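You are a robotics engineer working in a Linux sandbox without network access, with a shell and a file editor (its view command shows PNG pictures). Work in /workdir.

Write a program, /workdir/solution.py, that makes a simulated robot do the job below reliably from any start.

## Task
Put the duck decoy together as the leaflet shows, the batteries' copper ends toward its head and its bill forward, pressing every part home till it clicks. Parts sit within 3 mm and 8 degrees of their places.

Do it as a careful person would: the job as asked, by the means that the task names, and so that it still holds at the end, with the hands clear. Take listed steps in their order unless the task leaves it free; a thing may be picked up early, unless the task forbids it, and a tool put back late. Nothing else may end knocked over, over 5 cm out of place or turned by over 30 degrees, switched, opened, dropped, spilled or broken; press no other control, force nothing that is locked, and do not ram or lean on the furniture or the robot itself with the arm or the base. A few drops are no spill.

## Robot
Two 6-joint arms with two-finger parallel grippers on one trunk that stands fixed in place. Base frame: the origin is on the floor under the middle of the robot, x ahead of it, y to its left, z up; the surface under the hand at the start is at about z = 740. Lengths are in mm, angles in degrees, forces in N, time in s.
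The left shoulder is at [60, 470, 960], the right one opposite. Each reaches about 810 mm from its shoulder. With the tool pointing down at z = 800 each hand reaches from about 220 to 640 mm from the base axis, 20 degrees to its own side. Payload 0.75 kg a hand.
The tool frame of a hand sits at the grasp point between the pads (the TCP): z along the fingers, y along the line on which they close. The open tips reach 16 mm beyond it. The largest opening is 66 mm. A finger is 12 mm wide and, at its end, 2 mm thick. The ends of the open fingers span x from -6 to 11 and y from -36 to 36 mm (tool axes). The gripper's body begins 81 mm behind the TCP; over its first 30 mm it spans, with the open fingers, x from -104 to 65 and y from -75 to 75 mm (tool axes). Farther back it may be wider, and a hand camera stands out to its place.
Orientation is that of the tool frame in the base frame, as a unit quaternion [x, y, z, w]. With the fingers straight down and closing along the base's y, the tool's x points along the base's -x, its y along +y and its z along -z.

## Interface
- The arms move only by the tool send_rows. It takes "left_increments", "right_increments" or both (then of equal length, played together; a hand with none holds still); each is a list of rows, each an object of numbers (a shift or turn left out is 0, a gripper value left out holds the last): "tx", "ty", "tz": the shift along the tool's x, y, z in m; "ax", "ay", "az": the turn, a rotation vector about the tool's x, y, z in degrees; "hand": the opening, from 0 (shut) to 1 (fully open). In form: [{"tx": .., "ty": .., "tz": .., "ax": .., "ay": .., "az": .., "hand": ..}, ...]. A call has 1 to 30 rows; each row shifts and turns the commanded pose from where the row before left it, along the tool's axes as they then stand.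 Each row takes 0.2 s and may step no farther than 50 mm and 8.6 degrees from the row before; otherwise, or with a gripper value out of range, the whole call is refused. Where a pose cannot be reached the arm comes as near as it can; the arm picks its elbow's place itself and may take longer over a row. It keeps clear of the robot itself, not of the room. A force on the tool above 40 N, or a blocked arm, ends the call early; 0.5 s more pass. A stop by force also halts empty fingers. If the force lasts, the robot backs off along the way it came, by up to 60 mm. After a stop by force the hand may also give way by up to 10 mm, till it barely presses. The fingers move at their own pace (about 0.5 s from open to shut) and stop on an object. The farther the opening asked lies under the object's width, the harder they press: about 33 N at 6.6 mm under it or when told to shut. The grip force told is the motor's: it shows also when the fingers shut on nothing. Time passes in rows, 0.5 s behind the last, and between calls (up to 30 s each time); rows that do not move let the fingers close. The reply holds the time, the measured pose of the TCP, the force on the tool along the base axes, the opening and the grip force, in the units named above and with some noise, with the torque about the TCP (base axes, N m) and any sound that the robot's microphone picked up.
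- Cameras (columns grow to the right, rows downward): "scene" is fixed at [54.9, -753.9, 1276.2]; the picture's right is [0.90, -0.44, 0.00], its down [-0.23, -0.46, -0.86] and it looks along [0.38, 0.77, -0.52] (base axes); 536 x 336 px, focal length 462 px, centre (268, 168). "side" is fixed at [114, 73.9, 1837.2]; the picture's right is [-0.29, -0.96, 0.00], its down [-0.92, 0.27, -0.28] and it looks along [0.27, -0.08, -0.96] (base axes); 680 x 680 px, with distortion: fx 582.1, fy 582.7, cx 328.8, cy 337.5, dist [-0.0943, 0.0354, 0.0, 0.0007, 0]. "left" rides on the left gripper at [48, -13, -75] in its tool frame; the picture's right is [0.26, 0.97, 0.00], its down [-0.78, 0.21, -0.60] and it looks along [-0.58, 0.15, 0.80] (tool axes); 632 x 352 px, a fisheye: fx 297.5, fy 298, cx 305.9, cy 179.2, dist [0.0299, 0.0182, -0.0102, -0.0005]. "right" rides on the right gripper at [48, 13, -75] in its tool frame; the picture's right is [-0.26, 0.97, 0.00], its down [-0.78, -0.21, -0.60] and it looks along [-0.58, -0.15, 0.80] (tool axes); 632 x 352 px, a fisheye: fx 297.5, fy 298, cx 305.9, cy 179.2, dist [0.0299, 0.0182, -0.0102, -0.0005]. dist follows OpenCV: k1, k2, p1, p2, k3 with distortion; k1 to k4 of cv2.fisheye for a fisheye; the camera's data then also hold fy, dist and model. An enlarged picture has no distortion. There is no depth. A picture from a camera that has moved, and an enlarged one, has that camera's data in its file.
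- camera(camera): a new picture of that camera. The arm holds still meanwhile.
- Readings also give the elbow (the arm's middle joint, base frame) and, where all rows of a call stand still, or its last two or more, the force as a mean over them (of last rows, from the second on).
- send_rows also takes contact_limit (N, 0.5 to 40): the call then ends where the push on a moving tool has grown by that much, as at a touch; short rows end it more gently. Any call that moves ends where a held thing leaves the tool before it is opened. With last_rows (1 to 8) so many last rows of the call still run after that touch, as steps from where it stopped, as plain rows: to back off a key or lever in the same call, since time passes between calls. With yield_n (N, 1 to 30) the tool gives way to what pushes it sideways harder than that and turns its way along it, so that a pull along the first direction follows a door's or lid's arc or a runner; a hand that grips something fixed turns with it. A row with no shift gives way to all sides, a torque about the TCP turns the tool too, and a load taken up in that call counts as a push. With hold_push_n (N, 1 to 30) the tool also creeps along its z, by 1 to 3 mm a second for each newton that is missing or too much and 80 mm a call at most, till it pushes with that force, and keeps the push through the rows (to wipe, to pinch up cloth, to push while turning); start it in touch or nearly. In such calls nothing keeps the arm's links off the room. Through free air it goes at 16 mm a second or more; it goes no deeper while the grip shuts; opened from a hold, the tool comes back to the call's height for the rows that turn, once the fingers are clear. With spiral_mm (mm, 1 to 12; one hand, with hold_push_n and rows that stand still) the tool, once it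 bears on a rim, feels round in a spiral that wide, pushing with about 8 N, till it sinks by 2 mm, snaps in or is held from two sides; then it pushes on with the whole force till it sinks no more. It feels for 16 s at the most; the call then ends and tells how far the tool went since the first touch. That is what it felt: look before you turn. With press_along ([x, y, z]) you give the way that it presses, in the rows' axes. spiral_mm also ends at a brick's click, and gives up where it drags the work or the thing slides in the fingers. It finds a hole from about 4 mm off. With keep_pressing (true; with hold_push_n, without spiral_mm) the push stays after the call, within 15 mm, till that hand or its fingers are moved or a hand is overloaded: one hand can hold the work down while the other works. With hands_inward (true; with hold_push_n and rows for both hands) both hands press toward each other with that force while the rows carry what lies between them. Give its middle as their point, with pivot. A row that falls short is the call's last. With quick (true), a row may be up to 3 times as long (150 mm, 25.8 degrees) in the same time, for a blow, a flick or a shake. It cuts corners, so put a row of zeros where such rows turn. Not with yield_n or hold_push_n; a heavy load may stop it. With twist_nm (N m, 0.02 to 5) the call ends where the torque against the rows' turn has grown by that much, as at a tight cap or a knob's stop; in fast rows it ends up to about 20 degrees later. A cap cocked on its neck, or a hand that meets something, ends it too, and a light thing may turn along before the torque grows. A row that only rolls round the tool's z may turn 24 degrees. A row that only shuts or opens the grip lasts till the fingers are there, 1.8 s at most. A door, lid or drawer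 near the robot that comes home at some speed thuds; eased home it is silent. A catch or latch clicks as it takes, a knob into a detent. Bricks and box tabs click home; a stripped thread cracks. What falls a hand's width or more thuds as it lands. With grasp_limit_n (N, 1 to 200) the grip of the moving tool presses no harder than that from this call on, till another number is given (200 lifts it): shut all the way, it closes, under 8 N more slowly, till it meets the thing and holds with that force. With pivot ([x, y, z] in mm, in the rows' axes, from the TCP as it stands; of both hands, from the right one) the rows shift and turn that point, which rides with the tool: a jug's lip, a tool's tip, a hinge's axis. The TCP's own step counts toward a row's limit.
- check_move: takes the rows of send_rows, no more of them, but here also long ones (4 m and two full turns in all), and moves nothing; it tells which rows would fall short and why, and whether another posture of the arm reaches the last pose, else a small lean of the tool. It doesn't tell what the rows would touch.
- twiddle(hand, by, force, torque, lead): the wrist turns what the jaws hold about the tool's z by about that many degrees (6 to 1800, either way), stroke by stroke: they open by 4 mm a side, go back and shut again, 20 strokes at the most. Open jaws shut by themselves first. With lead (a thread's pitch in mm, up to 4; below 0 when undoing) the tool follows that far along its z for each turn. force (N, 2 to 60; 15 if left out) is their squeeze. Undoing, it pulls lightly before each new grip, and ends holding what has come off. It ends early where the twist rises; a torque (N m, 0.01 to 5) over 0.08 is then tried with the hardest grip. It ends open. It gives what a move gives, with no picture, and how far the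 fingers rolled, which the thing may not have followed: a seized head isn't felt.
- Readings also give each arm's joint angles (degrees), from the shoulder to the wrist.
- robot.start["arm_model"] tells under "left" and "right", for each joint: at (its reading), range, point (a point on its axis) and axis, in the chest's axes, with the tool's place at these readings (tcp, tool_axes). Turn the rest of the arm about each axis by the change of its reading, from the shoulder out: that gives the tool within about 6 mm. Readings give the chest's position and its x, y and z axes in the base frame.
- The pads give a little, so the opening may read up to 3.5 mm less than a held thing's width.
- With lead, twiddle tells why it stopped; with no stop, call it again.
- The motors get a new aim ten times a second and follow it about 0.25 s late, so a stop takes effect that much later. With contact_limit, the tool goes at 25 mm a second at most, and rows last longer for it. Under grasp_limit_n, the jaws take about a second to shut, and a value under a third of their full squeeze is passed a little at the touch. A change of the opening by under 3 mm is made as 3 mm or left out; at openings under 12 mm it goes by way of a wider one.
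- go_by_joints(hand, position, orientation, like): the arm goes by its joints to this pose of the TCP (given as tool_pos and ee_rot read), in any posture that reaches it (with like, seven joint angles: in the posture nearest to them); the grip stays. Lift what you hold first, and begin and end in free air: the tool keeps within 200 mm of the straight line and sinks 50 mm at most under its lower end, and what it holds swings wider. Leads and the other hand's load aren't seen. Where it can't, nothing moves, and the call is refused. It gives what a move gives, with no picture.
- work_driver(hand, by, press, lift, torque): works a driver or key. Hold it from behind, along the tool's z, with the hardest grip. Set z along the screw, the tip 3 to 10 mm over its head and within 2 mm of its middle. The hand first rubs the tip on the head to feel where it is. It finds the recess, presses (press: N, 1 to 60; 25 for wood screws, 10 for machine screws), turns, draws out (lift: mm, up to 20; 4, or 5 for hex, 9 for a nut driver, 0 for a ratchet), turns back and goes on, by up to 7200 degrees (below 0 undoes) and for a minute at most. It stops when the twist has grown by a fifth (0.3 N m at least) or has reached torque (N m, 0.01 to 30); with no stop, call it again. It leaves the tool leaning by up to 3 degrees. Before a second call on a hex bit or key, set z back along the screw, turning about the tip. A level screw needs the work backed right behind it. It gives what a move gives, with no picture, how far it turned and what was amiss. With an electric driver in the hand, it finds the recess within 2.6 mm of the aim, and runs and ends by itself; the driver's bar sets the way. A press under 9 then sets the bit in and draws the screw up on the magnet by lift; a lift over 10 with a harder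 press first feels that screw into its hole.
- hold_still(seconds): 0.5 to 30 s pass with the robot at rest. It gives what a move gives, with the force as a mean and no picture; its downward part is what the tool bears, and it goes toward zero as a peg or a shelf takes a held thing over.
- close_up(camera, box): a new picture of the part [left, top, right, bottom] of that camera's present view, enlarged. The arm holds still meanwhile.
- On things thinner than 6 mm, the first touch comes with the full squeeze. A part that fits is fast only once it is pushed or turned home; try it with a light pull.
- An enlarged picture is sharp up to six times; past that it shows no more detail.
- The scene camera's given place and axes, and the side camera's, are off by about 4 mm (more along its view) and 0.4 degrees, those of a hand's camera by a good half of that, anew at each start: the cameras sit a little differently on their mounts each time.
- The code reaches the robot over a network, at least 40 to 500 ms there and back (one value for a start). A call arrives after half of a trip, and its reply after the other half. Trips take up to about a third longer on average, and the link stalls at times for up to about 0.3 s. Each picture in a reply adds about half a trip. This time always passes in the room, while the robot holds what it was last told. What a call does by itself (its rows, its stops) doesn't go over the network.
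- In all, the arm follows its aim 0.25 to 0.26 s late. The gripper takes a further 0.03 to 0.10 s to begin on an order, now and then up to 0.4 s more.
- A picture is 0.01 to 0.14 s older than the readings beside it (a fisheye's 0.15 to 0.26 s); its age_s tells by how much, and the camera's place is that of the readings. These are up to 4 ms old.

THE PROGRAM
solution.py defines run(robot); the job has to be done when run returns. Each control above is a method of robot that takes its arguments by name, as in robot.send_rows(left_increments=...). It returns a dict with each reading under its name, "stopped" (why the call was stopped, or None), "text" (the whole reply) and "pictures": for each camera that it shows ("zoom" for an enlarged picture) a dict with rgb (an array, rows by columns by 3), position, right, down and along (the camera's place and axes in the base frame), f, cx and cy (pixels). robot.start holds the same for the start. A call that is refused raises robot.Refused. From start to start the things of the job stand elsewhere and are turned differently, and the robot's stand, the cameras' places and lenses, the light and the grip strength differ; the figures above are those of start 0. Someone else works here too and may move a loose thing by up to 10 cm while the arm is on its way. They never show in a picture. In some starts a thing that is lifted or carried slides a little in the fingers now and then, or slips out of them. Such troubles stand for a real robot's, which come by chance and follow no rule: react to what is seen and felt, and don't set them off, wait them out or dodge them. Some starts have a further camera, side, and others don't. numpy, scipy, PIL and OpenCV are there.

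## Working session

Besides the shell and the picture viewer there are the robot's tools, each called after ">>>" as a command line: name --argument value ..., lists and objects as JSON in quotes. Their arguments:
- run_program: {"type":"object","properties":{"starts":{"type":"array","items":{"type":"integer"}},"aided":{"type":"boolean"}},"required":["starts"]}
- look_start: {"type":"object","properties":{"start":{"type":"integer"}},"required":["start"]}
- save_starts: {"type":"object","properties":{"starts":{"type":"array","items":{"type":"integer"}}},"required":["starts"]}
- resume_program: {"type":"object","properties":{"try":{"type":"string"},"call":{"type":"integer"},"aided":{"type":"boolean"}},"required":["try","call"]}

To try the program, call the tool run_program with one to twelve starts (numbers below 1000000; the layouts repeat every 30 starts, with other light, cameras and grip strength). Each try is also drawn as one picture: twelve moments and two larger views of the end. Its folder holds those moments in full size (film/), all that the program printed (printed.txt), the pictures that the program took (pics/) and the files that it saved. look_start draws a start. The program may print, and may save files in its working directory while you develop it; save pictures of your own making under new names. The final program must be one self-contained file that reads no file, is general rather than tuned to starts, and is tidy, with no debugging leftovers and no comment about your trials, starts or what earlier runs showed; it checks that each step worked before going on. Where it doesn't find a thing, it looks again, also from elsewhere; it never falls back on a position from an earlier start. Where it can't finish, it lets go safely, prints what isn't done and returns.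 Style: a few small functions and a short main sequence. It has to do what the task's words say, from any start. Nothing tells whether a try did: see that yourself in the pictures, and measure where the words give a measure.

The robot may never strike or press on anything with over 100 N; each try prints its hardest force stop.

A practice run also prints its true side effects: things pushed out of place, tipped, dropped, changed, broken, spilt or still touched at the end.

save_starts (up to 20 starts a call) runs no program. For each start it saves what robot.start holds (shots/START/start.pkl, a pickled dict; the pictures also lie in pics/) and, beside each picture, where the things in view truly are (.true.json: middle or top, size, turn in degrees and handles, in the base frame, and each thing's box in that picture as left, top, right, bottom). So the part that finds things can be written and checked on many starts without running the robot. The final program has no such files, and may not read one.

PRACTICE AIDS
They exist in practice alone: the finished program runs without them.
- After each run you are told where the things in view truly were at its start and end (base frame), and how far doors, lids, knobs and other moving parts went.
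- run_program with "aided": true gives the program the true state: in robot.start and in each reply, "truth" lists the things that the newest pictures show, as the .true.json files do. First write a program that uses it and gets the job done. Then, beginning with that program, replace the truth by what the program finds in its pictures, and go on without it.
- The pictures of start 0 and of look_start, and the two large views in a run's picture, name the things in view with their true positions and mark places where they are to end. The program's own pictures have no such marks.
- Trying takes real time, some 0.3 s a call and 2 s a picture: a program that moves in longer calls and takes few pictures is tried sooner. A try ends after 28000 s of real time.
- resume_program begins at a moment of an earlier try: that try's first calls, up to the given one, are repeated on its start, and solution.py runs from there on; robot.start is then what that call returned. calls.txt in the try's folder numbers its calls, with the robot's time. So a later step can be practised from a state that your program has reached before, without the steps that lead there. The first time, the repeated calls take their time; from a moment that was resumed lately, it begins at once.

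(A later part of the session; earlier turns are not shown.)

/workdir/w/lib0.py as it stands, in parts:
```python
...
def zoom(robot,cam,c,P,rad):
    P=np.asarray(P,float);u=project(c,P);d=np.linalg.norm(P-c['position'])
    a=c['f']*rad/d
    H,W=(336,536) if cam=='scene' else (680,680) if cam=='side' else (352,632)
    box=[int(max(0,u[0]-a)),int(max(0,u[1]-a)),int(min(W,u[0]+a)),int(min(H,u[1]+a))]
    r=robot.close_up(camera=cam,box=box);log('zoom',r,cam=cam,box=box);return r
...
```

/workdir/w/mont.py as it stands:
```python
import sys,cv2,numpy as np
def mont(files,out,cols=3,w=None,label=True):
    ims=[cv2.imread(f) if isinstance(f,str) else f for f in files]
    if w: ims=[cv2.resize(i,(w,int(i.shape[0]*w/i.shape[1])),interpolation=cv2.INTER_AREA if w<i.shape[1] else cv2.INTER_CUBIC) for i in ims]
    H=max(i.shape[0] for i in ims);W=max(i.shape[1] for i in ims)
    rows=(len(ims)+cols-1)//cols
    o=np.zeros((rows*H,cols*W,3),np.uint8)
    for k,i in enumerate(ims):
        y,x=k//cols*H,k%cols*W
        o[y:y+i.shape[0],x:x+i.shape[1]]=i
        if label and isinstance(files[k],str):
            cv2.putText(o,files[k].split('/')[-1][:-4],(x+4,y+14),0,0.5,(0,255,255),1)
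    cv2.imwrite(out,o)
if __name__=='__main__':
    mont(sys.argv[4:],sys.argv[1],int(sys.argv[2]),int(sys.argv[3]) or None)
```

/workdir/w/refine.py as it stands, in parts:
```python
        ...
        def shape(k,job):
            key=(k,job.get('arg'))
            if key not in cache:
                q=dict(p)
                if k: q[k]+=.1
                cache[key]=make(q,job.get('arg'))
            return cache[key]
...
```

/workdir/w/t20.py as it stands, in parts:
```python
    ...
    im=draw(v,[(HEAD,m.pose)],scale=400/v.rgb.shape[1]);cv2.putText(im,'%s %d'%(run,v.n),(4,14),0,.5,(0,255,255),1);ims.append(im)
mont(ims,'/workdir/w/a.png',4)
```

>>> run_program --starts '[164,165,166,167,168,169]'

```text
start 164: the program ran to its end; ended at 1098 s after 520 calls; force stops 0; side effects: none; picture: runs/053_start164/film.png
truly, at the start (base frame, mm): decoy battery middle [529.0, -147.0, 756.0], turned -167.0 degrees; decoy battery middle [464.0, -83.0, 753.0], turned -101.0 degrees; remote receiver middle [567.0, 422.0, 747.0], turned 78.0 degrees; battery hatch middle [496.0, 254.0, 752.0], turned -137.0 degrees; duck head middle [451.0, -200.0, 759.0], turned -58.0 degrees; decoy wing middle [316.0, 340.0, 759.0], turned 0.0 degrees; decoy wing middle [316.0, -150.0, 759.0], turned 180.0 degrees
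truly, at the end (base frame, mm): decoy battery middle [411.0, 95.0, 849.0], turned 1.0 degrees; decoy battery middle [463.0, 95.0, 849.0], turned 1.0 degrees; remote receiver middle [366.0, 95.0, 844.0], turned 1.0 degrees; battery hatch middle [423.0, 95.0, 873.0], turned -180.0 degrees; duck head middle [554.0, 96.0, 892.0], turned 1.0 degrees; decoy wing middle [460.0, 277.0, 824.0], turned 0.0 degrees; decoy wing middle [460.0, -87.0, 824.0], turned 0.0 degrees; brown fuse middle [323.0, -515.0, 762.0], turned 0.0 degrees; yellow fuse middle [363.0, -515.0, 762.0], turned 0.0 degrees; green fuse middle [403.0, -515.0, 762.0], turned 0.0 degrees; orange fuse middle [443.0, -515.0, 762.0], turned 0.0 degrees; scrap tray middle [423.0, 733.0, 755.0], turned -90.0 degrees; red fuse middle [483.0, -515.0, 762.0], turned 0.0 degrees; white fuse middle [523.0, -515.0, 762.0], turned 0.0 degrees; fuse block lid middle [550.0, -720.0, 767.0], turned -90.0 degrees
the head is not where it should be
the wing is not as it was seen before
The decoy is put together.

start 165: the program ran to its end; ended at 1054 s after 497 calls; force stops 0; side effects: none; picture: runs/053_start165/film.png
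truly, at the start (base frame, mm): decoy battery middle [445.0, -464.0, 753.0], turned 82.0 degrees; decoy battery middle [690.0, -505.0, 753.0], turned -39.0 degrees; remote receiver middle [534.0, 255.0, 747.0], turned 95.0 degrees; battery hatch middle [455.0, 143.0, 752.0], turned 10.0 degrees; duck head middle [428.0, -318.0, 759.0], turned 72.0 degrees; decoy wing middle [316.0, 90.0, 759.0], turned 0.0 degrees; decoy wing middle [316.0, -400.0, 759.0], turned 180.0 degrees; duck decoy leaflet middle [678.0, -108.0, 873.0], turned -82.0 degrees
truly, at the end (base frame, mm): decoy battery middle [463.0, -155.0, 849.0], turned -1.0 degrees; decoy battery middle [411.0, -155.0, 849.0], turned 0.0 degrees; remote receiver middle [366.0, -155.0, 844.0], turned 179.0 degrees; battery hatch middle [423.0, -155.0, 873.0], turned 180.0 degrees; duck head middle [555.0, -154.0, 891.0], turned 1.0 degrees; decoy wing middle [460.0, 27.0, 824.0], turned 0.0 degrees; decoy wing middle [460.0, -337.0, 824.0], turned 0.0 degrees; brown fuse middle [323.0, -765.0, 762.0], turned 0.0 degrees; yellow fuse middle [363.0, -765.0, 762.0], turned 0.0 degrees; green fuse middle [403.0, -765.0, 762.0], turned 0.0 degrees; scrap tray middle [423.0, 483.0, 755.0], turned -90.0 degrees; orange fuse middle [443.0, -765.0, 762.0], turned 0.0 degrees; red fuse middle [483.0, -765.0, 762.0], turned 0.0 degrees; white fuse middle [523.0, -765.0, 762.0], turned 0.0 degrees
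the battery caught on its way in
the right arm cannot go straight on from here
the right arm cannot go straight on from here
the right arm cannot go straight on from here
The decoy is put together.

start 166: the program ran to its end; ended at 1173 s after 604 calls; force stops 0; side effects: none; picture: runs/053_start166/film.png
truly, at the start (base frame, mm): decoy battery middle [465.0, -277.0, 753.0], turned 171.0 degrees; decoy battery middle [521.0, -116.0, 753.0], turned -110.0 degrees; remote receiver middle [584.0, 372.0, 747.0], turned -95.0 degrees; battery hatch middle [546.0, 245.0, 752.0], turned 90.0 degrees; duck head middle [434.0, 232.0, 759.0], turned -131.0 degrees; decoy wing middle [316.0, 340.0, 759.0], turned 0.0 degrees; decoy wing middle [316.0, -150.0, 759.0], turned 180.0 degrees; duck decoy leaflet middle [723.0, 44.0, 873.0], turned -89.0 degrees
truly, at the end (base frame, mm): decoy battery middle [411.0, 95.0, 849.0], turned 1.0 degrees; decoy battery middle [463.0, 95.0, 849.0], turned 0.0 degrees; remote receiver middle [366.0, 95.0, 844.0], turned -179.0 degrees; battery hatch middle [423.0, 95.0, 873.0], turned -180.0 degrees; duck head middle [556.0, 94.0, 891.0], turned 0.0 degrees; decoy wing middle [460.0, 277.0, 824.0], turned 0.0 degrees; decoy wing middle [460.0, -87.0, 824.0], turned 0.0 degrees; brown fuse middle [323.0, -515.0, 762.0], turned 0.0 degrees; yellow fuse middle [363.0, -515.0, 762.0], turned 0.0 degrees; green fuse middle [403.0, -515.0, 762.0], turned 0.0 degrees; orange fuse middle [443.0, -515.0, 762.0], turned 0.0 degrees; scrap tray middle [423.0, 733.0, 755.0], turned -90.0 degrees; red fuse middle [483.0, -515.0, 762.0], turned 0.0 degrees; white fuse middle [523.0, -515.0, 762.0], turned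 0.0 degrees; fuse block lid middle [550.0, -720.0, 767.0], turned -90.0 degrees; blue fuse middle [563.0, -515.0, 762.0], turned 0.0 degrees
the receiver is not as it was seen before
the receiver is not as it was seen before
the wing is not as it was seen before
The decoy is put together.

start 167: the program ran to its end; ended at 1453 s after 574 calls; force stops 0; side effects: none; picture: runs/053_start167/film.png
truly, at the start (base frame, mm): decoy battery middle [467.0, -271.0, 753.0], turned 16.0 degrees; decoy battery middle [432.0, -332.0, 753.0], turned 177.0 degrees; remote receiver middle [649.0, 206.0, 747.0], turned -144.0 degrees; battery hatch middle [511.0, 45.0, 752.0], turned -3.0 degrees; duck head middle [577.0, -412.0, 763.0], turned 65.0 degrees; decoy wing middle [316.0, 140.0, 759.0], turned 0.0 degrees; decoy wing middle [316.0, -350.0, 759.0], turned 180.0 degrees; duck decoy leaflet middle [710.0, -100.0, 873.0], turned -87.0 degrees; green fuse middle [403.0, -715.0, 762.0], turned 0.0 degrees; orange fuse middle [443.0, -715.0, 762.0], turned 0.0 degrees; yellow fuse middle [363.0, -715.0, 762.0], turned 0.0 degrees; red fuse middle [483.0, -715.0, 762.0], turned 0.0 degrees; brown fuse middle [323.0, -715.0, 762.0], turned 0.0 degrees; white fuse middle [523.0, -715.0, 762.0], turned 0.0 degrees
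truly, at the end (base frame, mm): decoy battery middle [411.0, -105.0, 849.0], turned 0.0 degrees; decoy battery middle [463.0, -105.0, 849.0], turned 0.0 degrees; remote receiver middle [366.0, -105.0, 844.0], turned -180.0 degrees; battery hatch middle [423.0, -105.0, 873.0], turned 0.0 degrees; duck head middle [554.0, -105.0, 891.0], turned -1.0 degrees; decoy wing middle [460.0, 77.0, 824.0], turned 0.0 degrees; decoy wing middle [460.0, -287.0, 824.0], turned 0.0 degrees; brown fuse middle [323.0, -715.0, 762.0], turned 0.0 degrees; yellow fuse middle [363.0, -715.0, 762.0], turned 0.0 degrees; green fuse middle [403.0, -715.0, 762.0], turned 0.0 degrees; scrap tray middle [423.0, 533.0, 755.0], turned -90.0 degrees; orange fuse middle [443.0, -715.0, 762.0], turned 0.0 degrees; red fuse middle [483.0, -715.0, 762.0], turned 0.0 degrees; white fuse middle [523.0, -715.0, 762.0], turned 0.0 degrees
the receiver is not as it was seen before
something is in the left hand's way
something is in the left hand's way
the head has slid in the fingers
The decoy is put together.

start 168: the program ran to its end; ended at 1081 s after 519 calls; force stops 0; side effects: none; picture: runs/053_start168/film.png
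truly, at the start (base frame, mm): decoy battery middle [364.0, -470.0, 753.0], turned 172.0 degrees; decoy battery middle [422.0, -384.0, 753.0], turned 18.0 degrees; remote receiver middle [515.0, 275.0, 747.0], turned -99.0 degrees; battery hatch middle [452.0, 71.0, 752.0], turned 72.0 degrees; duck head middle [422.0, -267.0, 759.0], turned -61.0 degrees; decoy wing middle [266.0, 140.0, 759.0], turned 0.0 degrees; decoy wing middle [266.0, -350.0, 759.0], turned 180.0 degrees; duck decoy leaflet middle [677.0, -105.0, 873.0], turned -90.0 degrees; green fuse middle [353.0, -715.0, 762.0], turned 0.0 degrees; yellow fuse middle [313.0, -715.0, 762.0], turned 0.0 degrees; orange fuse middle [393.0, -715.0, 762.0], turned 0.0 degrees; brown fuse middle [273.0, -715.0, 762.0], turned 0.0 degrees; red fuse middle [433.0, -715.0, 762.0], turned 0.0 degrees
truly, at the end (base frame, mm): decoy battery middle [413.0, -105.0, 849.0], turned 1.0 degrees; decoy battery middle [361.0, -105.0, 849.0], turned -1.0 degrees; battery hatch middle [373.0, -105.0, 873.0], turned -180.0 degrees; duck head middle [504.0, -104.0, 892.0], turned 0.0 degrees; decoy wing middle [410.0, 77.0, 824.0], turned 0.0 degrees; decoy wing middle [410.0, -287.0, 824.0], turned 0.0 degrees; brown fuse middle [273.0, -715.0, 762.0], turned 0.0 degrees; yellow fuse middle [313.0, -715.0, 762.0], turned 0.0 degrees; green fuse middle [353.0, -715.0, 762.0], turned 0.0 degrees; orange fuse middle [393.0, -715.0, 762.0], turned 0.0 degrees; scrap tray middle [373.0, 533.0, 755.0], turned -90.0 degrees; red fuse middle [433.0, -715.0, 762.0], turned 0.0 degrees; white fuse middle [473.0, -715.0, 762.0], turned 0.0 degrees; blue fuse middle [513.0, -715.0, 762.0], turned 0.0 degrees
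the left arm was stopped: stopped in row 10 (left hand): the held thing left the tool; the commanded pose is now the measured one
the left arm was stopped: stopped in row 30 (left hand): the held thing left the tool; the commanded pose is now the measured one
the right arm was stopped: stopped in row 7 (right hand): the held thing left the tool; the commanded pose is now the measured one
The decoy is put together.

start 169: the program ran to its end; ended at 1309 s after 576 calls; force stops 0; side effects: none; picture: runs/053_start169/film.png
truly, at the start (base frame, mm): decoy battery middle [431.0, -54.0, 753.0], turned 123.0 degrees; decoy battery middle [719.0, -239.0, 753.0], turned 31.0 degrees; remote receiver middle [540.0, 383.0, 747.0], turned 166.0 degrees; battery hatch middle [655.0, 461.0, 752.0], turned -109.0 degrees; duck head middle [518.0, 218.0, 759.0], turned -159.0 degrees; decoy wing middle [316.0, 340.0, 759.0], turned 0.0 degrees; decoy wing middle [316.0, -150.0, 759.0], turned 180.0 degrees
truly, at the end (base frame, mm): decoy battery middle [463.0, 95.0, 849.0], turned 1.0 degrees; decoy battery middle [411.0, 95.0, 849.0], turned 1.0 degrees; remote receiver middle [366.0, 95.0, 844.0], turned 180.0 degrees; battery hatch middle [423.0, 95.0, 873.0], turned -180.0 degrees; duck head middle [555.0, 95.0, 891.0], turned 0.0 degrees; decoy wing middle [460.0, 277.0, 824.0], turned 0.0 degrees; decoy wing middle [460.0, -87.0, 824.0], turned 0.0 degrees; brown fuse middle [323.0, -515.0, 762.0], turned 0.0 degrees; yellow fuse middle [363.0, -515.0, 762.0], turned 0.0 degrees; green fuse middle [403.0, -515.0, 762.0], turned 0.0 degrees; orange fuse middle [443.0, -515.0, 762.0], turned 0.0 degrees; scrap tray middle [423.0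, 733.0, 755.0], turned -90.0 degrees; red fuse middle [483.0, -515.0, 762.0], turned 0.0 degrees; white fuse middle [523.0, -515.0, 762.0], turned 0.0 degrees; fuse block lid middle [550.0, -720.0, 767.0], turned -90.0 degrees
the receiver is not as it was seen before
the left arm was stopped: stopped in row 9 (left hand): the held thing left the tool; the commanded pose is now the measured one
The decoy is put together.
```

```bash
cd /workdir/runs; ls 053_start168; head -5 053_start168/calls.txt | cut -c1-200; grep -n -i "snap\|pop\|thud\|stopped" 053_start168/calls.txt | cut -c1-200 | head -20; ls 053_start168/pics | wc -l; ls 053_start168/pics | grep zoom | tr '\n' ' ' | cut -c1-1500
```

```text
calls.txt
film
film.png
pics
printed.txt
solution.py
1 2.6 s hold_still
2 2.7 s camera
3 4.8 s hold_still
4 4.8 s camera
5 5.8 s go_by_joints
166
011_zoom.json 011_zoom.png 017_zoom.json 017_zoom.png 021_zoom.json 021_zoom.png 024_zoom.json 024_zoom.png 030_zoom.json 030_zoom.png 034_zoom.json 034_zoom.png 039_zoom.json 039_zoom.png 044_zoom.json 044_zoom.png 052_zoom.json 052_zoom.png 056_zoom.json 056_zoom.png 061_zoom.json 061_zoom.png 065_zoom.json 065_zoom.png 070_zoom.json 070_zoom.png 075_zoom.json 075_zoom.png 079_zoom.json 079_zoom.png 082_zoom.json 082_zoom.png 088_zoom.json 088_zoom.png 094_zoom.json 094_zoom.png 098_zoom.json 098_zoom.png 102_zoom.json 102_zoom.png 109_zoom.json 109_zoom.png 113_zoom.json 113_zoom.png 119_zoom.json 119_zoom.png 125_zoom.json 125_zoom.png 130_zoom.json 130_zoom.png 134_zoom.json 134_zoom.png 158_zoom.json 158_zoom.png 164_zoom.json 164_zoom.png 168_zoom.json 168_zoom.png 172_zoom.json 172_zoom.png 197_zoom.json 197_zoom.png 203_zoom.json 203_zoom.png 208_zoom.json 208_zoom.png 212_zoom.json 212_zoom.png 222_zoom.json 222_zoom.png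 229_zoom.json 229_zoom.png 233_zoom.json 233_zoom.png 257_zoom.json 257_zoom.png 269_zoom.json 269_zoom.png 273_zoom.json 273_zoom.png 276_zoom.json 276_zoom.png 280_zoom.json 280_zoom.png 286_zoom.json 286_zoom.png 298_zoom.json 298_zoom.png 301_zoom.json 301_zoom.png 304_zoom.json 304_zoom.png 310_zoom.json 310_zoom.png 315_zoom.json 315_zoom.png 320_zoom.json 320_zoom.png 323_zoom.json 323_zoom.png 350_zoom.json 350_zoom.png 362_zoom.json 362_zoom.png 365_zoom.json 365_zoom.png 370_zoom.json 370_zoom.png 375_zoom.json 375_zoom.png 380_zoom.json 3
```

View /workdir/runs/053_start168/film.png

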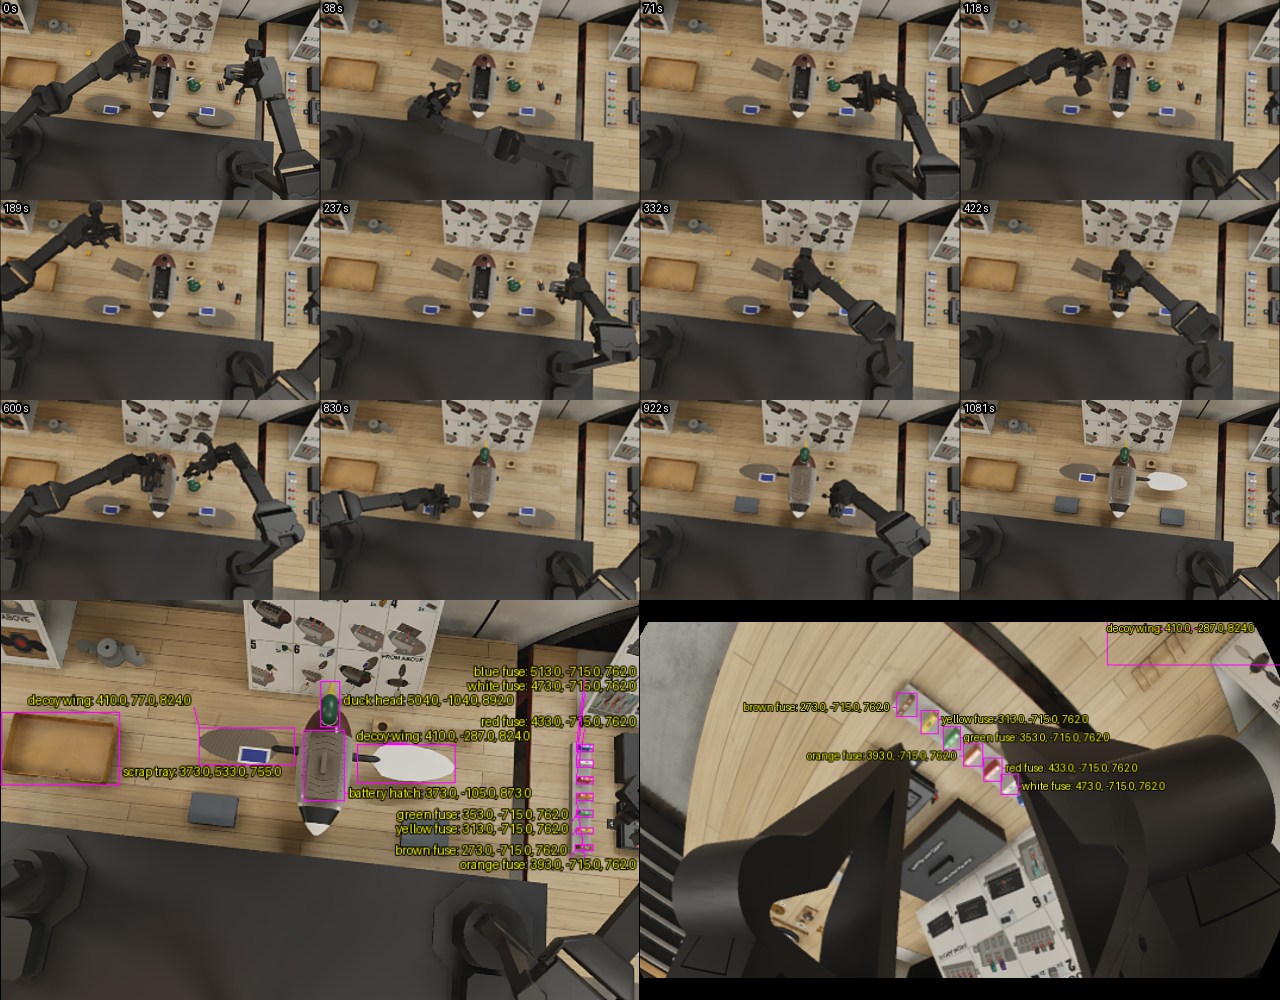

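```bash
cd /workdir/w; cat > mp.py <<'E'
import sys,cv2,glob
from mont import mont
cols,w,run=int(sys.argv[1]),int(sys.argv[2]),sys.argv[3]; a,b=int(sys.argv[4]),int(sys.argv[5]); ims=[]
for f in sorted(glob.glob(f'/workdir/runs/{run}/pics/*zoom.png')):
    n=int(f.split('/')[-1].split('_')[0])
    if a<=n<=b:
        im=cv2.imread(f); im=cv2.resize(im,(w,int(w*im.shape[0]/im.shape[1]))); cv2.putText(im,str(n),(4,14),0,.5,(0,255,255),1); ims.append(im)
mont(ims,'/workdir/w/a.png',cols)
E
python3 mp.py 4 300 053_start168 229 304
```

```text
(no output)
```

View /workdir/w/a.png

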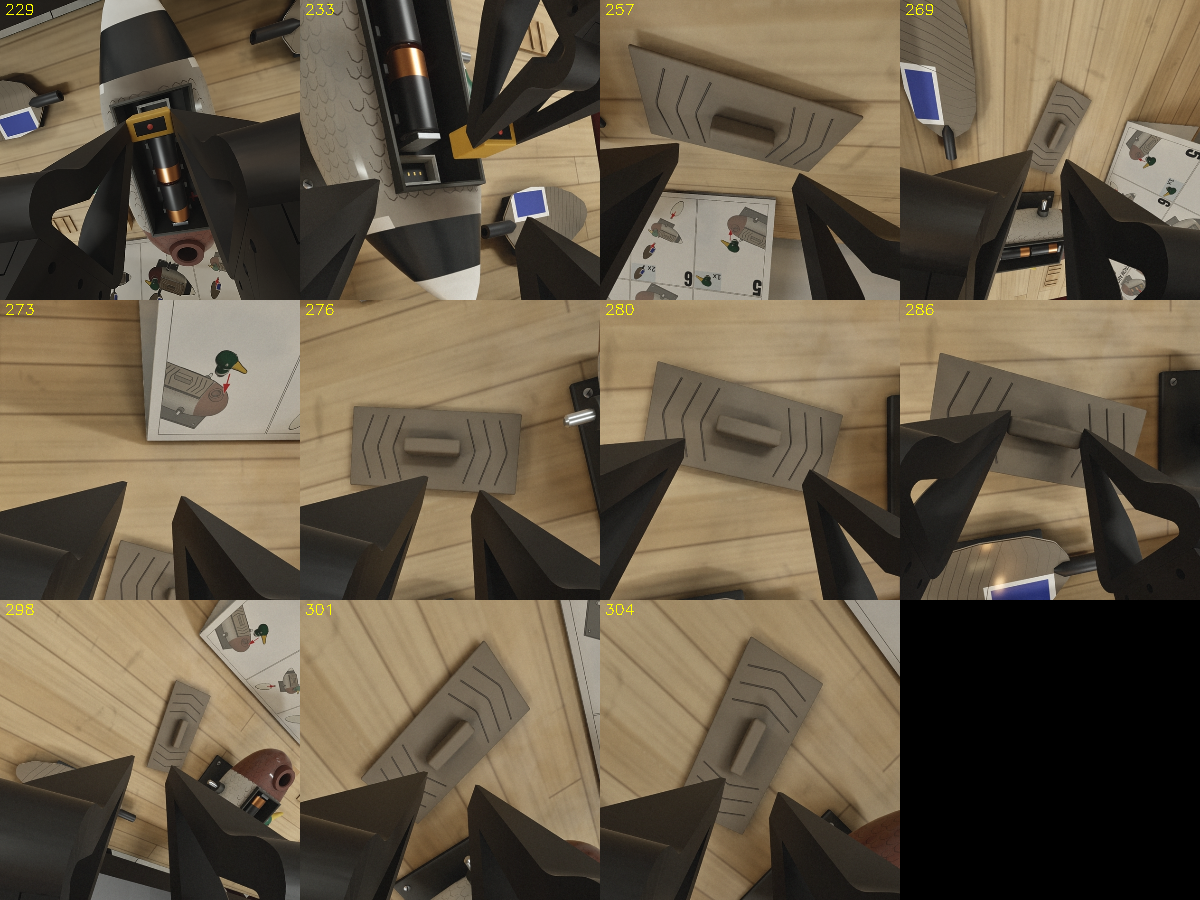

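```bash
cd /workdir/w; python3 mp.py 4 320 053_start168 310 323; cp a.png b.png; sed -n 228,256p ../runs/053_start168/calls.txt | tr '\n' ';' | cut -c1-900
```

```text
228 489.0 s send_rows;229 490.0 s go_by_joints;230 493.0 s send_rows;231 493.1 s close_up;232 495.8 s go_by_joints;233 499.4 s send_rows;234 499.4 s close_up;235 503.4 s go_by_joints;236 505.0 s send_rows;237 505.1 s close_up;238 509.5 s send_rows;239 510.2 s go_by_joints;240 511.8 s send_rows;241 511.9 s close_up;242 514.4 s send_rows;243 515.6 s send_rows;244 517.6 s send_rows;245 519.2 s send_rows;246 521.8 s send_rows;247 521.9 s close_up;248 523.4 s hold_still;249 524.7 s go_by_joints;250 534.1 s send_rows;251 534.9 s go_by_joints;252 536.0 s hold_still;253 537.1 s send_rows;254 538.5 s send_rows;255 540.9 s send_rows;256 541.9 s go_by_joints;
```

View /workdir/w/b.png

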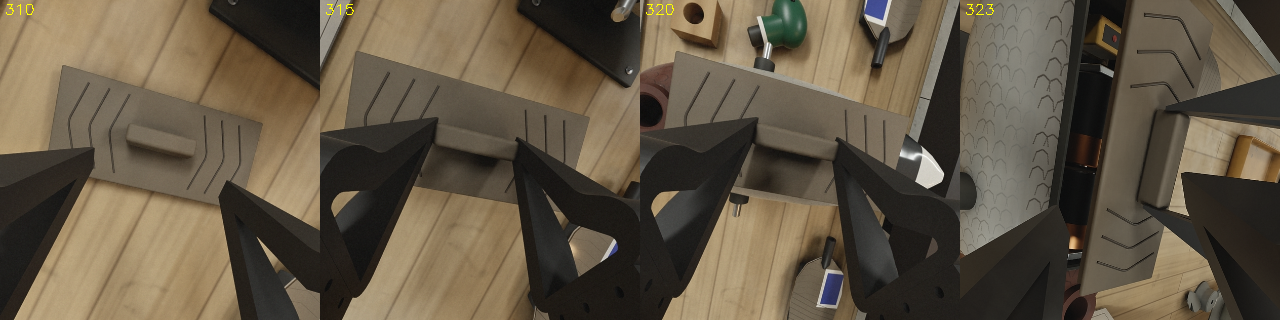

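```bash
cd /workdir/w; ls ../runs/053_start167/pics | grep zoom.png | cut -d_ -f1 | tr '\n' ' ' | cut -c150-; python3 mp.py 6 215 053_start167 318 470
```

```text
44 250 254 279 286 290 294 316 322 328 332 343 351 354 364 367 376 380 388 394 402 410 414 424 432 435 461 480 486 490 493 514 520 525 530 538 544 549 560 568 572 580 587 591 600 607 610 615 
```

View /workdir/w/a.png

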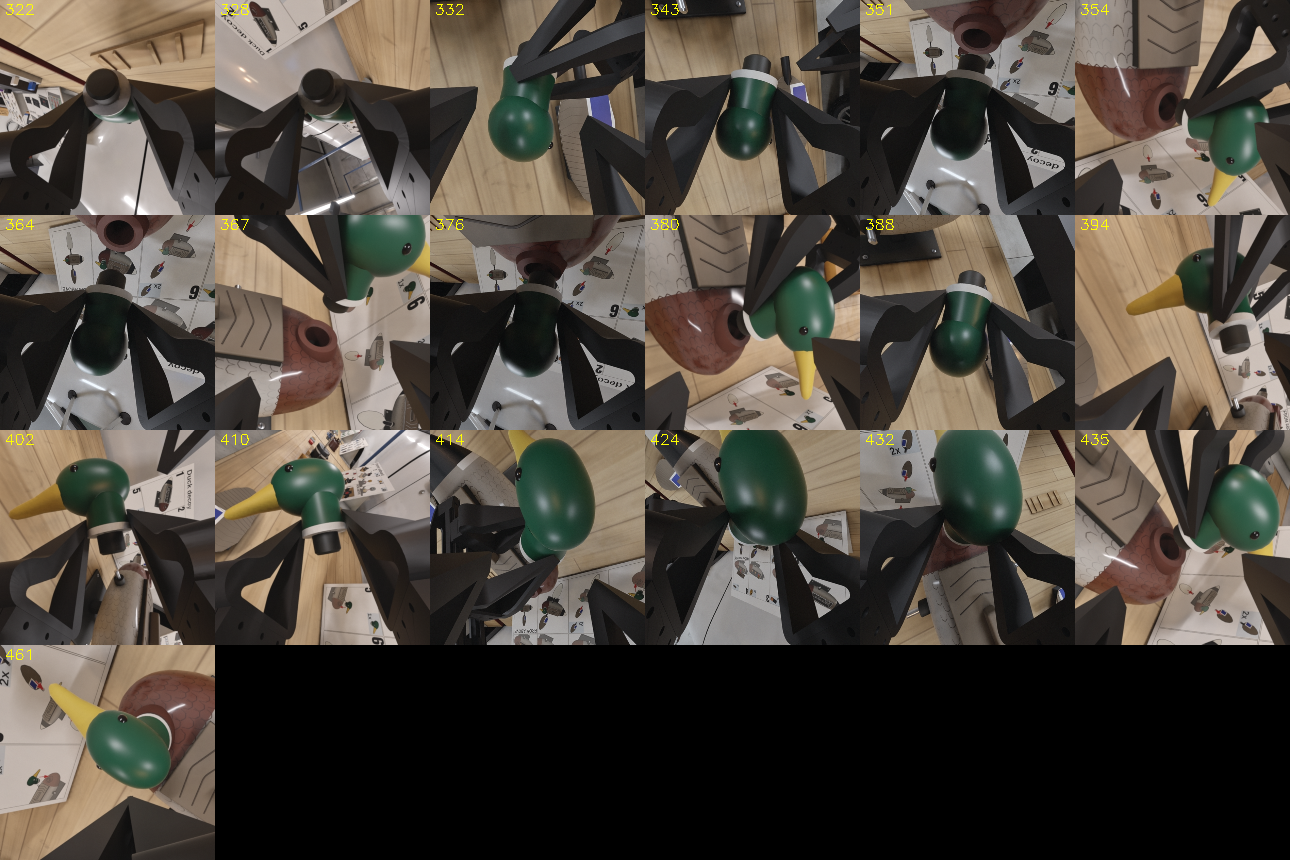

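```bash
cd /workdir && md5sum solution.py w/final_053.py && wc -l solution.py && ls runs | tail -15
```

```text
6704b62761aa9d033bc16a82590cd265  solution.py
6704b62761aa9d033bc16a82590cd265  w/final_053.py
1670 solution.py
051_start155
052_start156
052_start157
052_start158
052_start159
052_start160
052_start161
052_start162
052_start163
053_start164
053_start165
053_start166
053_start167
053_start168
053_start169
```

>>> run_program --starts '[170,171,172,173,174,175]'

```text
start 170: the program ran to its end; ended at 1116 s after 501 calls; force stops 0; side effects: none; picture: runs/054_start170/film.png
truly, at the start (base frame, mm): decoy battery middle [604.0, -201.0, 755.0], turned -170.0 degrees; decoy battery middle [418.0, -139.0, 753.0], turned -29.0 degrees; remote receiver middle [536.0, 409.0, 747.0], turned -88.0 degrees; battery hatch middle [473.0, 239.0, 752.0], turned -157.0 degrees; duck head middle [554.0, -308.0, 759.0], turned -163.0 degrees; decoy wing middle [316.0, 340.0, 759.0], turned 0.0 degrees; decoy wing middle [316.0, -150.0, 759.0], turned 180.0 degrees
truly, at the end (base frame, mm): decoy battery middle [463.0, 95.0, 849.0], turned 1.0 degrees; decoy battery middle [411.0, 95.0, 849.0], turned 0.0 degrees; remote receiver middle [366.0, 95.0, 844.0], turned -180.0 degrees; battery hatch middle [423.0, 95.0, 873.0], turned 0.0 degrees; duck head middle [555.0, 96.0, 891.0], turned 0.0 degrees; decoy wing middle [460.0, 277.0, 824.0], turned 0.0 degrees; decoy wing middle [460.0, -87.0, 824.0], turned 0.0 degrees; brown fuse middle [323.0, -515.0, 762.0], turned 0.0 degrees; yellow fuse middle [363.0, -515.0, 762.0], turned 0.0 degrees; green fuse middle [403.0, -515.0, 762.0], turned 0.0 degrees; orange fuse middle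 [443.0, -515.0, 762.0], turned 0.0 degrees; red fuse middle [483.0, -515.0, 762.0], turned 0.0 degrees; scrap tray middle [423.0, 733.0, 755.0], turned -90.0 degrees; white fuse middle [523.0, -515.0, 762.0], turned 0.0 degrees; fuse block lid middle [550.0, -720.0, 767.0], turned -90.0 degrees; blue fuse middle [563.0, -515.0, 762.0], turned 0.0 degrees
The decoy is put together.

start 171: the program ran to its end; ended at 1295 s after 551 calls; force stops 0; side effects: none; picture: runs/054_start171/film.png
truly, at the start (base frame, mm): decoy battery middle [517.0, 139.0, 753.0], turned 3.0 degrees; decoy battery middle [541.0, 7.0, 753.0], turned -156.0 degrees; remote receiver middle [532.0, 369.0, 747.0], turned 93.0 degrees; battery hatch middle [549.0, 631.0, 752.0], turned 110.0 degrees; duck head middle [518.0, -150.0, 759.0], turned -135.0 degrees; decoy wing middle [366.0, 490.0, 759.0], turned 0.0 degrees; decoy wing middle [366.0, 0.0, 759.0], turned 180.0 degrees; brown fuse middle [373.0, -365.0, 762.0], turned 0.0 degrees; yellow fuse middle [413.0, -365.0, 762.0], turned 0.0 degrees; green fuse middle [453.0, -365.0, 762.0], turned 0.0 degrees
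truly, at the end (base frame, mm): decoy battery middle [513.0, 245.0, 849.0], turned -1.0 degrees; decoy battery middle [461.0, 245.0, 849.0], turned 1.0 degrees; remote receiver middle [416.0, 245.0, 844.0], turned 0.0 degrees; battery hatch middle [473.0, 245.0, 873.0], turned 0.0 degrees; duck head middle [605.0, 246.0, 891.0], turned 0.0 degrees; decoy wing middle [510.0, 427.0, 824.0], turned 0.0 degrees; decoy wing middle [510.0, 63.0, 824.0], turned 0.0 degrees; brown fuse middle [373.0, -365.0, 762.0], turned 0.0 degrees; yellow fuse middle [413.0, -365.0, 762.0], turned 0.0 degrees; green fuse middle [453.0, -365.0, 762.0], turned 0.0 degrees
the wing is not as it was seen before
The decoy is put together.

start 172: the program ran to its end; ended at 1324 s after 560 calls; force stops 0; side effects: none; picture: runs/054_start172/film.png
truly, at the start (base frame, mm): decoy battery middle [670.0, -449.0, 753.0], turned -77.0 degrees; decoy battery middle [455.0, -165.0, 753.0], turned 174.0 degrees; remote receiver middle [584.0, 237.0, 747.0], turned -170.0 degrees; battery hatch middle [510.0, 80.0, 752.0], turned 153.0 degrees; duck head middle [500.0, -405.0, 759.0], turned -179.0 degrees; decoy wing middle [366.0, 190.0, 759.0], turned 0.0 degrees; decoy wing middle [366.0, -300.0, 759.0], turned 180.0 degrees; duck decoy leaflet middle [750.0, 4.0, 873.0], turned -86.0 degrees; brown fuse middle [373.0, -665.0, 762.0], turned 0.0 degrees
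truly, at the end (base frame, mm): decoy battery middle [461.0, -55.0, 849.0], turned -1.0 degrees; decoy battery middle [513.0, -55.0, 849.0], turned 0.0 degrees; remote receiver middle [416.0, -55.0, 844.0], turned 179.0 degrees; battery hatch middle [473.0, -55.0, 873.0], turned 180.0 degrees; duck head middle [605.0, -55.0, 891.0], turned 0.0 degrees; decoy wing middle [510.0, 127.0, 824.0], turned 0.0 degrees; decoy wing middle [510.0, -237.0, 824.0], turned 0.0 degrees; brown fuse middle [373.0, -665.0, 762.0], turned 0.0 degrees; yellow fuse middle [413.0, -665.0, 762.0], turned 0.0 degrees; green fuse middle [453.0, -665.0, 762.0], turned 0.0 degrees; orange fuse middle [493.0, -665.0, 762.0], turned 0.0 degrees; scrap tray middle [473.0, 583.0, 755.0], turned -90.0 degrees; red fuse middle [533.0, -665.0, 762.0], turned 0.0 degrees; white fuse middle [573.0, -665.0, 762.0], turned 0.0 degrees
The decoy is put together.

start 173: the program ran to its end; ended at 1331 s after 619 calls; force stops 0; side effects: none; picture: runs/054_start173/film.png
truly, at the start (base frame, mm): decoy battery middle [432.0, -103.0, 753.0], turned 114.0 degrees; decoy battery middle [721.0, -197.0, 753.0], turned -153.0 degrees; remote receiver middle [500.0, 302.0, 747.0], turned 27.0 degrees; battery hatch middle [690.0, 477.0, 752.0], turned -103.0 degrees; duck head middle [444.0, -269.0, 759.0], turned -21.0 degrees; decoy wing middle [316.0, 340.0, 759.0], turned 0.0 degrees; decoy wing middle [316.0, -150.0, 759.0], turned -180.0 degrees
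truly, at the end (base frame, mm): decoy battery middle [463.0, 95.0, 849.0], turned 0.0 degrees; decoy battery middle [411.0, 95.0, 849.0], turned 0.0 degrees; remote receiver middle [366.0, 95.0, 844.0], turned 0.0 degrees; battery hatch middle [423.0, 95.0, 873.0], turned -180.0 degrees; duck head middle [556.0, 96.0, 891.0], turned -1.0 degrees; decoy wing middle [460.0, 277.0, 824.0], turned 0.0 degrees; decoy wing middle [460.0, -87.0, 824.0], turned 0.0 degrees; brown fuse middle [323.0, -515.0, 762.0], turned 0.0 degrees; yellow fuse middle [363.0, -515.0, 762.0], turned 0.0 degrees; green fuse middle [403.0, -515.0, 762.0], turned 0.0 degrees; orange fuse middle [443.0, -515.0, 762.0], turned 0.0 degrees; scrap tray middle [423.0, 733.0, 755.0], turned -90.0 degrees; red fuse middle [483.0, -515.0, 762.0], turned 0.0 degrees; white fuse middle [523.0, -515.0, 762.0], turned 0.0 degrees; fuse block lid middle [550.0, -720.0, 767.0], turned -90.0 degrees; blue fuse middle [563.0, -515.0, 762.0], turned 0.0 degrees
the battery is not as it was seen before
The decoy is put together.

start 174: the program ran to its end; ended at 1170 s after 563 calls; force stops 0; side effects: none; picture: runs/054_start174/film.png
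truly, at the start (base frame, mm): decoy battery middle [612.0, -112.0, 753.0], turned -60.0 degrees; decoy battery middle [478.0, -223.0, 753.0], turned 47.0 degrees; remote receiver middle [394.0, 397.0, 747.0], turned -91.0 degrees; battery hatch middle [490.0, 283.0, 752.0], turned -155.0 degrees; duck head middle [684.0, -238.0, 759.0], turned -177.0 degrees; decoy wing middle [316.0, 340.0, 759.0], turned 0.0 degrees; decoy wing middle [316.0, -150.0, 759.0], turned -180.0 degrees; brown fuse middle [323.0, -515.0, 762.0], turned 0.0 degrees; yellow fuse middle [363.0, -515.0, 762.0], turned 0.0 degrees; green fuse middle [403.0, -515.0, 762.0], turned 0.0 degrees; fuse block lid middle [550.0, -720.0, 767.0], turned -90.0 degrees; orange fuse middle [443.0, -515.0, 762.0], turned 0.0 degrees; red fuse middle [483.0, -515.0, 762.0], turned 0.0 degrees; white fuse middle [523.0, -515.0, 762.0], turned 0.0 degrees; blue fuse middle [563.0, -515.0, 762.0], turned 0.0 degrees
truly, at the end (base frame, mm): decoy battery middle [463.0, 95.0, 849.0], turned 0.0 degrees; decoy battery middle [411.0, 95.0, 849.0], turned -1.0 degrees; remote receiver middle [366.0, 95.0, 844.0], turned 0.0 degrees; battery hatch middle [423.0, 95.0, 873.0], turned 0.0 degrees; duck head middle [556.0, 96.0, 891.0], turned 0.0 degrees; decoy wing middle [460.0, 277.0, 824.0], turned 0.0 degrees; decoy wing middle [460.0, -87.0, 824.0], turned 0.0 degrees; brown fuse middle [323.0, -515.0, 762.0], turned 0.0 degrees; yellow fuse middle [363.0, -515.0, 762.0], turned 0.0 degrees; green fuse middle [403.0, -515.0, 762.0], turned 0.0 degrees; orange fuse middle [443.0, -515.0, 762.0], turned 0.0 degrees; red fuse middle [483.0, -515.0, 762.0], turned 0.0 degrees; scrap tray middle [423.0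, 733.0, 755.0], turned -90.0 degrees; white fuse middle [523.0, -515.0, 762.0], turned 0.0 degrees; fuse block lid middle [550.0, -720.0, 767.0], turned -90.0 degrees; blue fuse middle [563.0, -515.0, 762.0], turned 0.0 degrees
the battery is not as it was seen before
The decoy is put together.

start 175: the program ran to its end; ended at 1861 s after 809 calls; force stops 0; side effects: none; picture: runs/054_start175/film.png
truly, at the start (base frame, mm): decoy battery middle [578.0, -368.0, 753.0], turned 77.0 degrees; decoy battery middle [429.0, -329.0, 753.0], turned 165.0 degrees; remote receiver middle [679.0, 262.0, 747.0], turned 139.0 degrees; battery hatch middle [397.0, 160.0, 752.0], turned -106.0 degrees; duck head middle [389.0, -183.0, 759.0], turned 45.0 degrees; decoy wing middle [266.0, 240.0, 759.0], turned 0.0 degrees; decoy wing middle [266.0, -250.0, 759.0], turned 180.0 degrees; duck decoy leaflet middle [668.0, -58.0, 873.0], turned -91.0 degrees
truly, at the end (base frame, mm): decoy battery middle [361.0, -5.0, 849.0], turned -1.0 degrees; decoy battery middle [413.0, -5.0, 849.0], turned 0.0 degrees; remote receiver middle [316.0, -5.0, 844.0], turned 180.0 degrees; battery hatch middle [373.0, -5.0, 873.0], turned -180.0 degrees; duck head middle [505.0, -6.0, 891.0], turned 0.0 degrees; decoy wing middle [410.0, 177.0, 824.0], turned 0.0 degrees; decoy wing middle [410.0, -187.0, 824.0], turned 0.0 degrees; brown fuse middle [273.0, -615.0, 762.0], turned 0.0 degrees; yellow fuse middle [313.0, -615.0, 762.0], turned 0.0 degrees; green fuse middle [353.0, -615.0, 762.0], turned 0.0 degrees; orange fuse middle [393.0, -615.0, 762.0], turned 0.0 degrees; red fuse middle [433.0, -615.0, 762.0], turned 0.0 degrees; scrap tray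 middle [373.0, 633.0, 755.0], turned -90.0 degrees; white fuse middle [473.0, -615.0, 762.0], turned 0.0 degrees; blue fuse middle [513.0, -615.0, 762.0], turned 0.0 degrees; fuse block lid middle [500.0, -820.0, 767.0], turned -90.0 degrees
the battery is not where it should be
the receiver is not as it was seen before
no hand can take the hatch from where it seems to lie
the wing is not as it was seen before
The decoy is put together.
```

View /workdir/runs/054_start175/film.png

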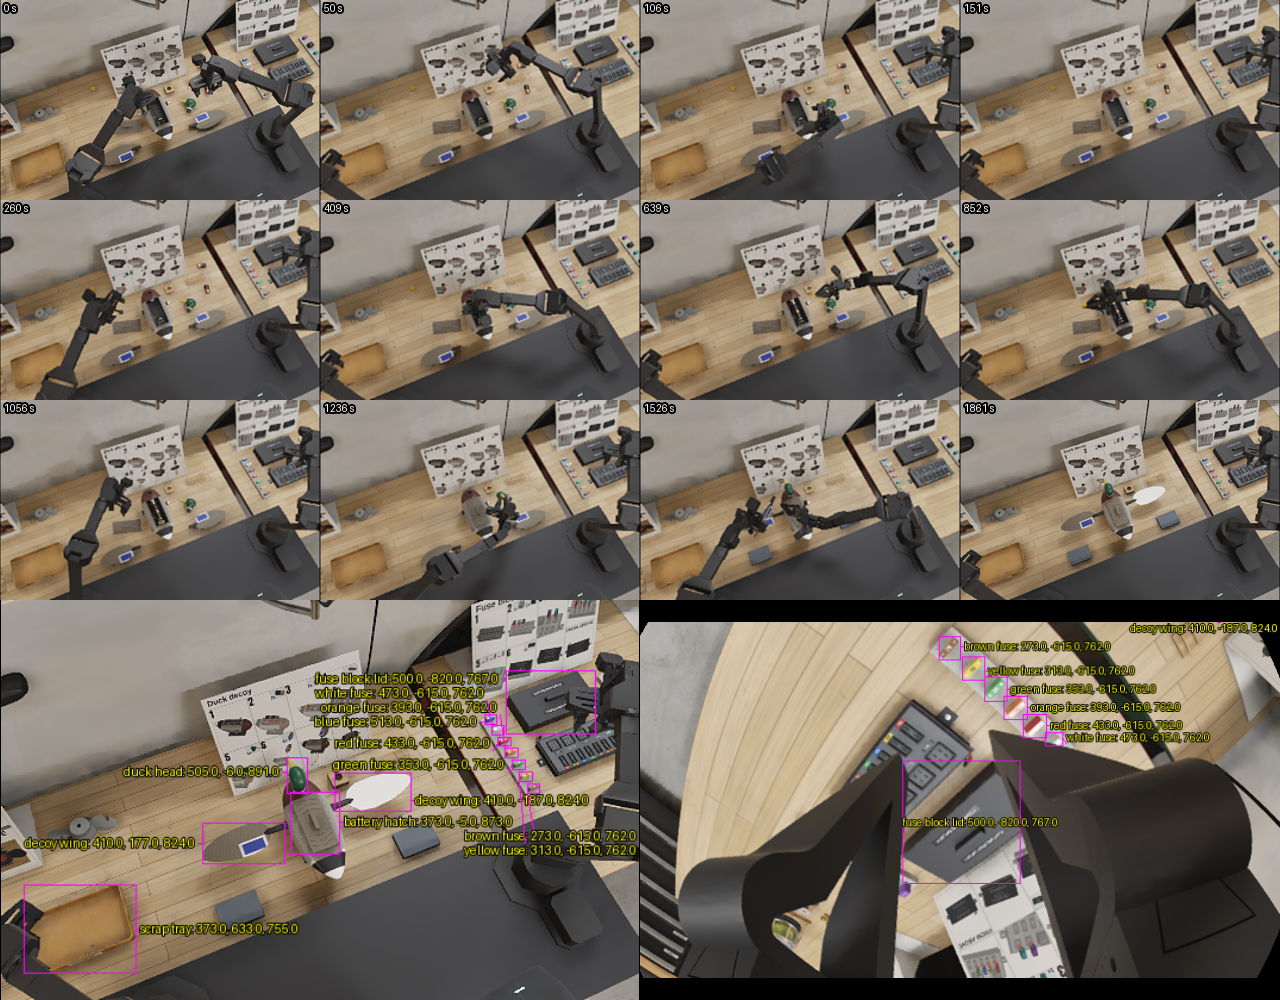

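```bash
cd /workdir && for s in 164 165 166 167 168 169; do echo "== $s"; cat runs/053_start$s/printed.txt; done; for s in 170 171 172 173 174 175; do echo "== $s"; cat runs/054_start$s/printed.txt; done; ls runs/054_start175; head -5 runs/054_start175/calls.txt; cat w/slips.py | head -40
```

```text
== 164
the head is not where it should be
the wing is not as it was seen before
The decoy is put together.
== 165
the battery caught on its way in
the right arm cannot go straight on from here
the right arm cannot go straight on from here
the right arm cannot go straight on from here
The decoy is put together.
== 166
the receiver is not as it was seen before
the receiver is not as it was seen before
the wing is not as it was seen before
The decoy is put together.
== 167
the receiver is not as it was seen before
something is in the left hand's way
something is in the left hand's way
the head has slid in the fingers
The decoy is put together.
== 168
the left arm was stopped: stopped in row 10 (left hand): the held thing left the tool; the commanded pose is now the measured one
the left arm was stopped: stopped in row 30 (left hand): the held thing left the tool; the commanded pose is now the measured one
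the right arm was stopped: stopped in row 7 (right hand): the held thing left the tool; the commanded pose is now the measured one
The decoy is put together.
== 169
the receiver is not as it was seen before
the left arm was stopped: stopped in row 9 (left hand): the held thing left the tool; the commanded pose is now the measured one
The decoy is put together.
== 170
The decoy is put together.
== 171
the wing is not as it was seen before
The decoy is put together.
== 172
The decoy is put together.
== 173
the battery is not as it was seen before
The decoy is put together.
== 174
the battery is not as it was seen before
The decoy is put together.
== 175
the battery is not where it should be
the receiver is not as it was seen before
no hand can take the hatch from where it seems to lie
the wing is not as it was seen before
The decoy is put together.
calls.txt
film
film.png
pics
printed.txt
solution.py
1 2.6 s hold_still
2 2.7 s camera
3 4.9 s hold_still
4 5.1 s camera
5 6.1 s go_by_joints
import sys,glob,pickle,numpy as np,re
for t in sys.argv[1:]:
  for f in sorted(glob.glob(f'/workdir/runs/{t}_start*/log.pkl')):
    L=pickle.load(open(f,'rb'))
    dev=open(f.replace('log.pkl','dev.txt')).read().split('\n')
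    for i,d in enumerate(L):
        if 'held thing left' in str(d.get('stopped')):
            side='left' if 'left_increments' in d['args'] else 'right'
            rows=d['args'].get(side+'_increments',[])
            m=re.search(r'row (\d+)',d['stopped']); k=int(m[1]) if m else 0
            r=rows[max(k-2,0)] if rows else {}
            sp=np.linalg.norm([r.get(a,0) for a in('tx','ty','tz')])*5000
            part=[l for l in dev if re.match(r' *\d+ (battery|receiver|hatch|head|wing) \d+',l) and int(l.split()[0])<=d['n']][-1]
            nxt=[l for l in dev if re.match(r' *\d+ (battery|receiver|hatch|head|wing) \d+',l) and int(l.split()[0])>d['n']]
            p=np.array(d[side+'_tool_pos'])
            q=np.array(re.findall(r'\[([^\]]*)\]',nxt[0])[-1].split(),float) if nxt else None
            print(f.split('/')[3],d['n'],part.split()[1],side,'row',k,'/',len(rows),'v %.0f'%sp,'at',p.round(),'z',__import__('scipy.spatial.transform').spatial.transform.Rotation.from_quat(d[side+'_ee_rot']).as_matrix()[:,2].round(1),'->',q is not None and (q-p).round())
```

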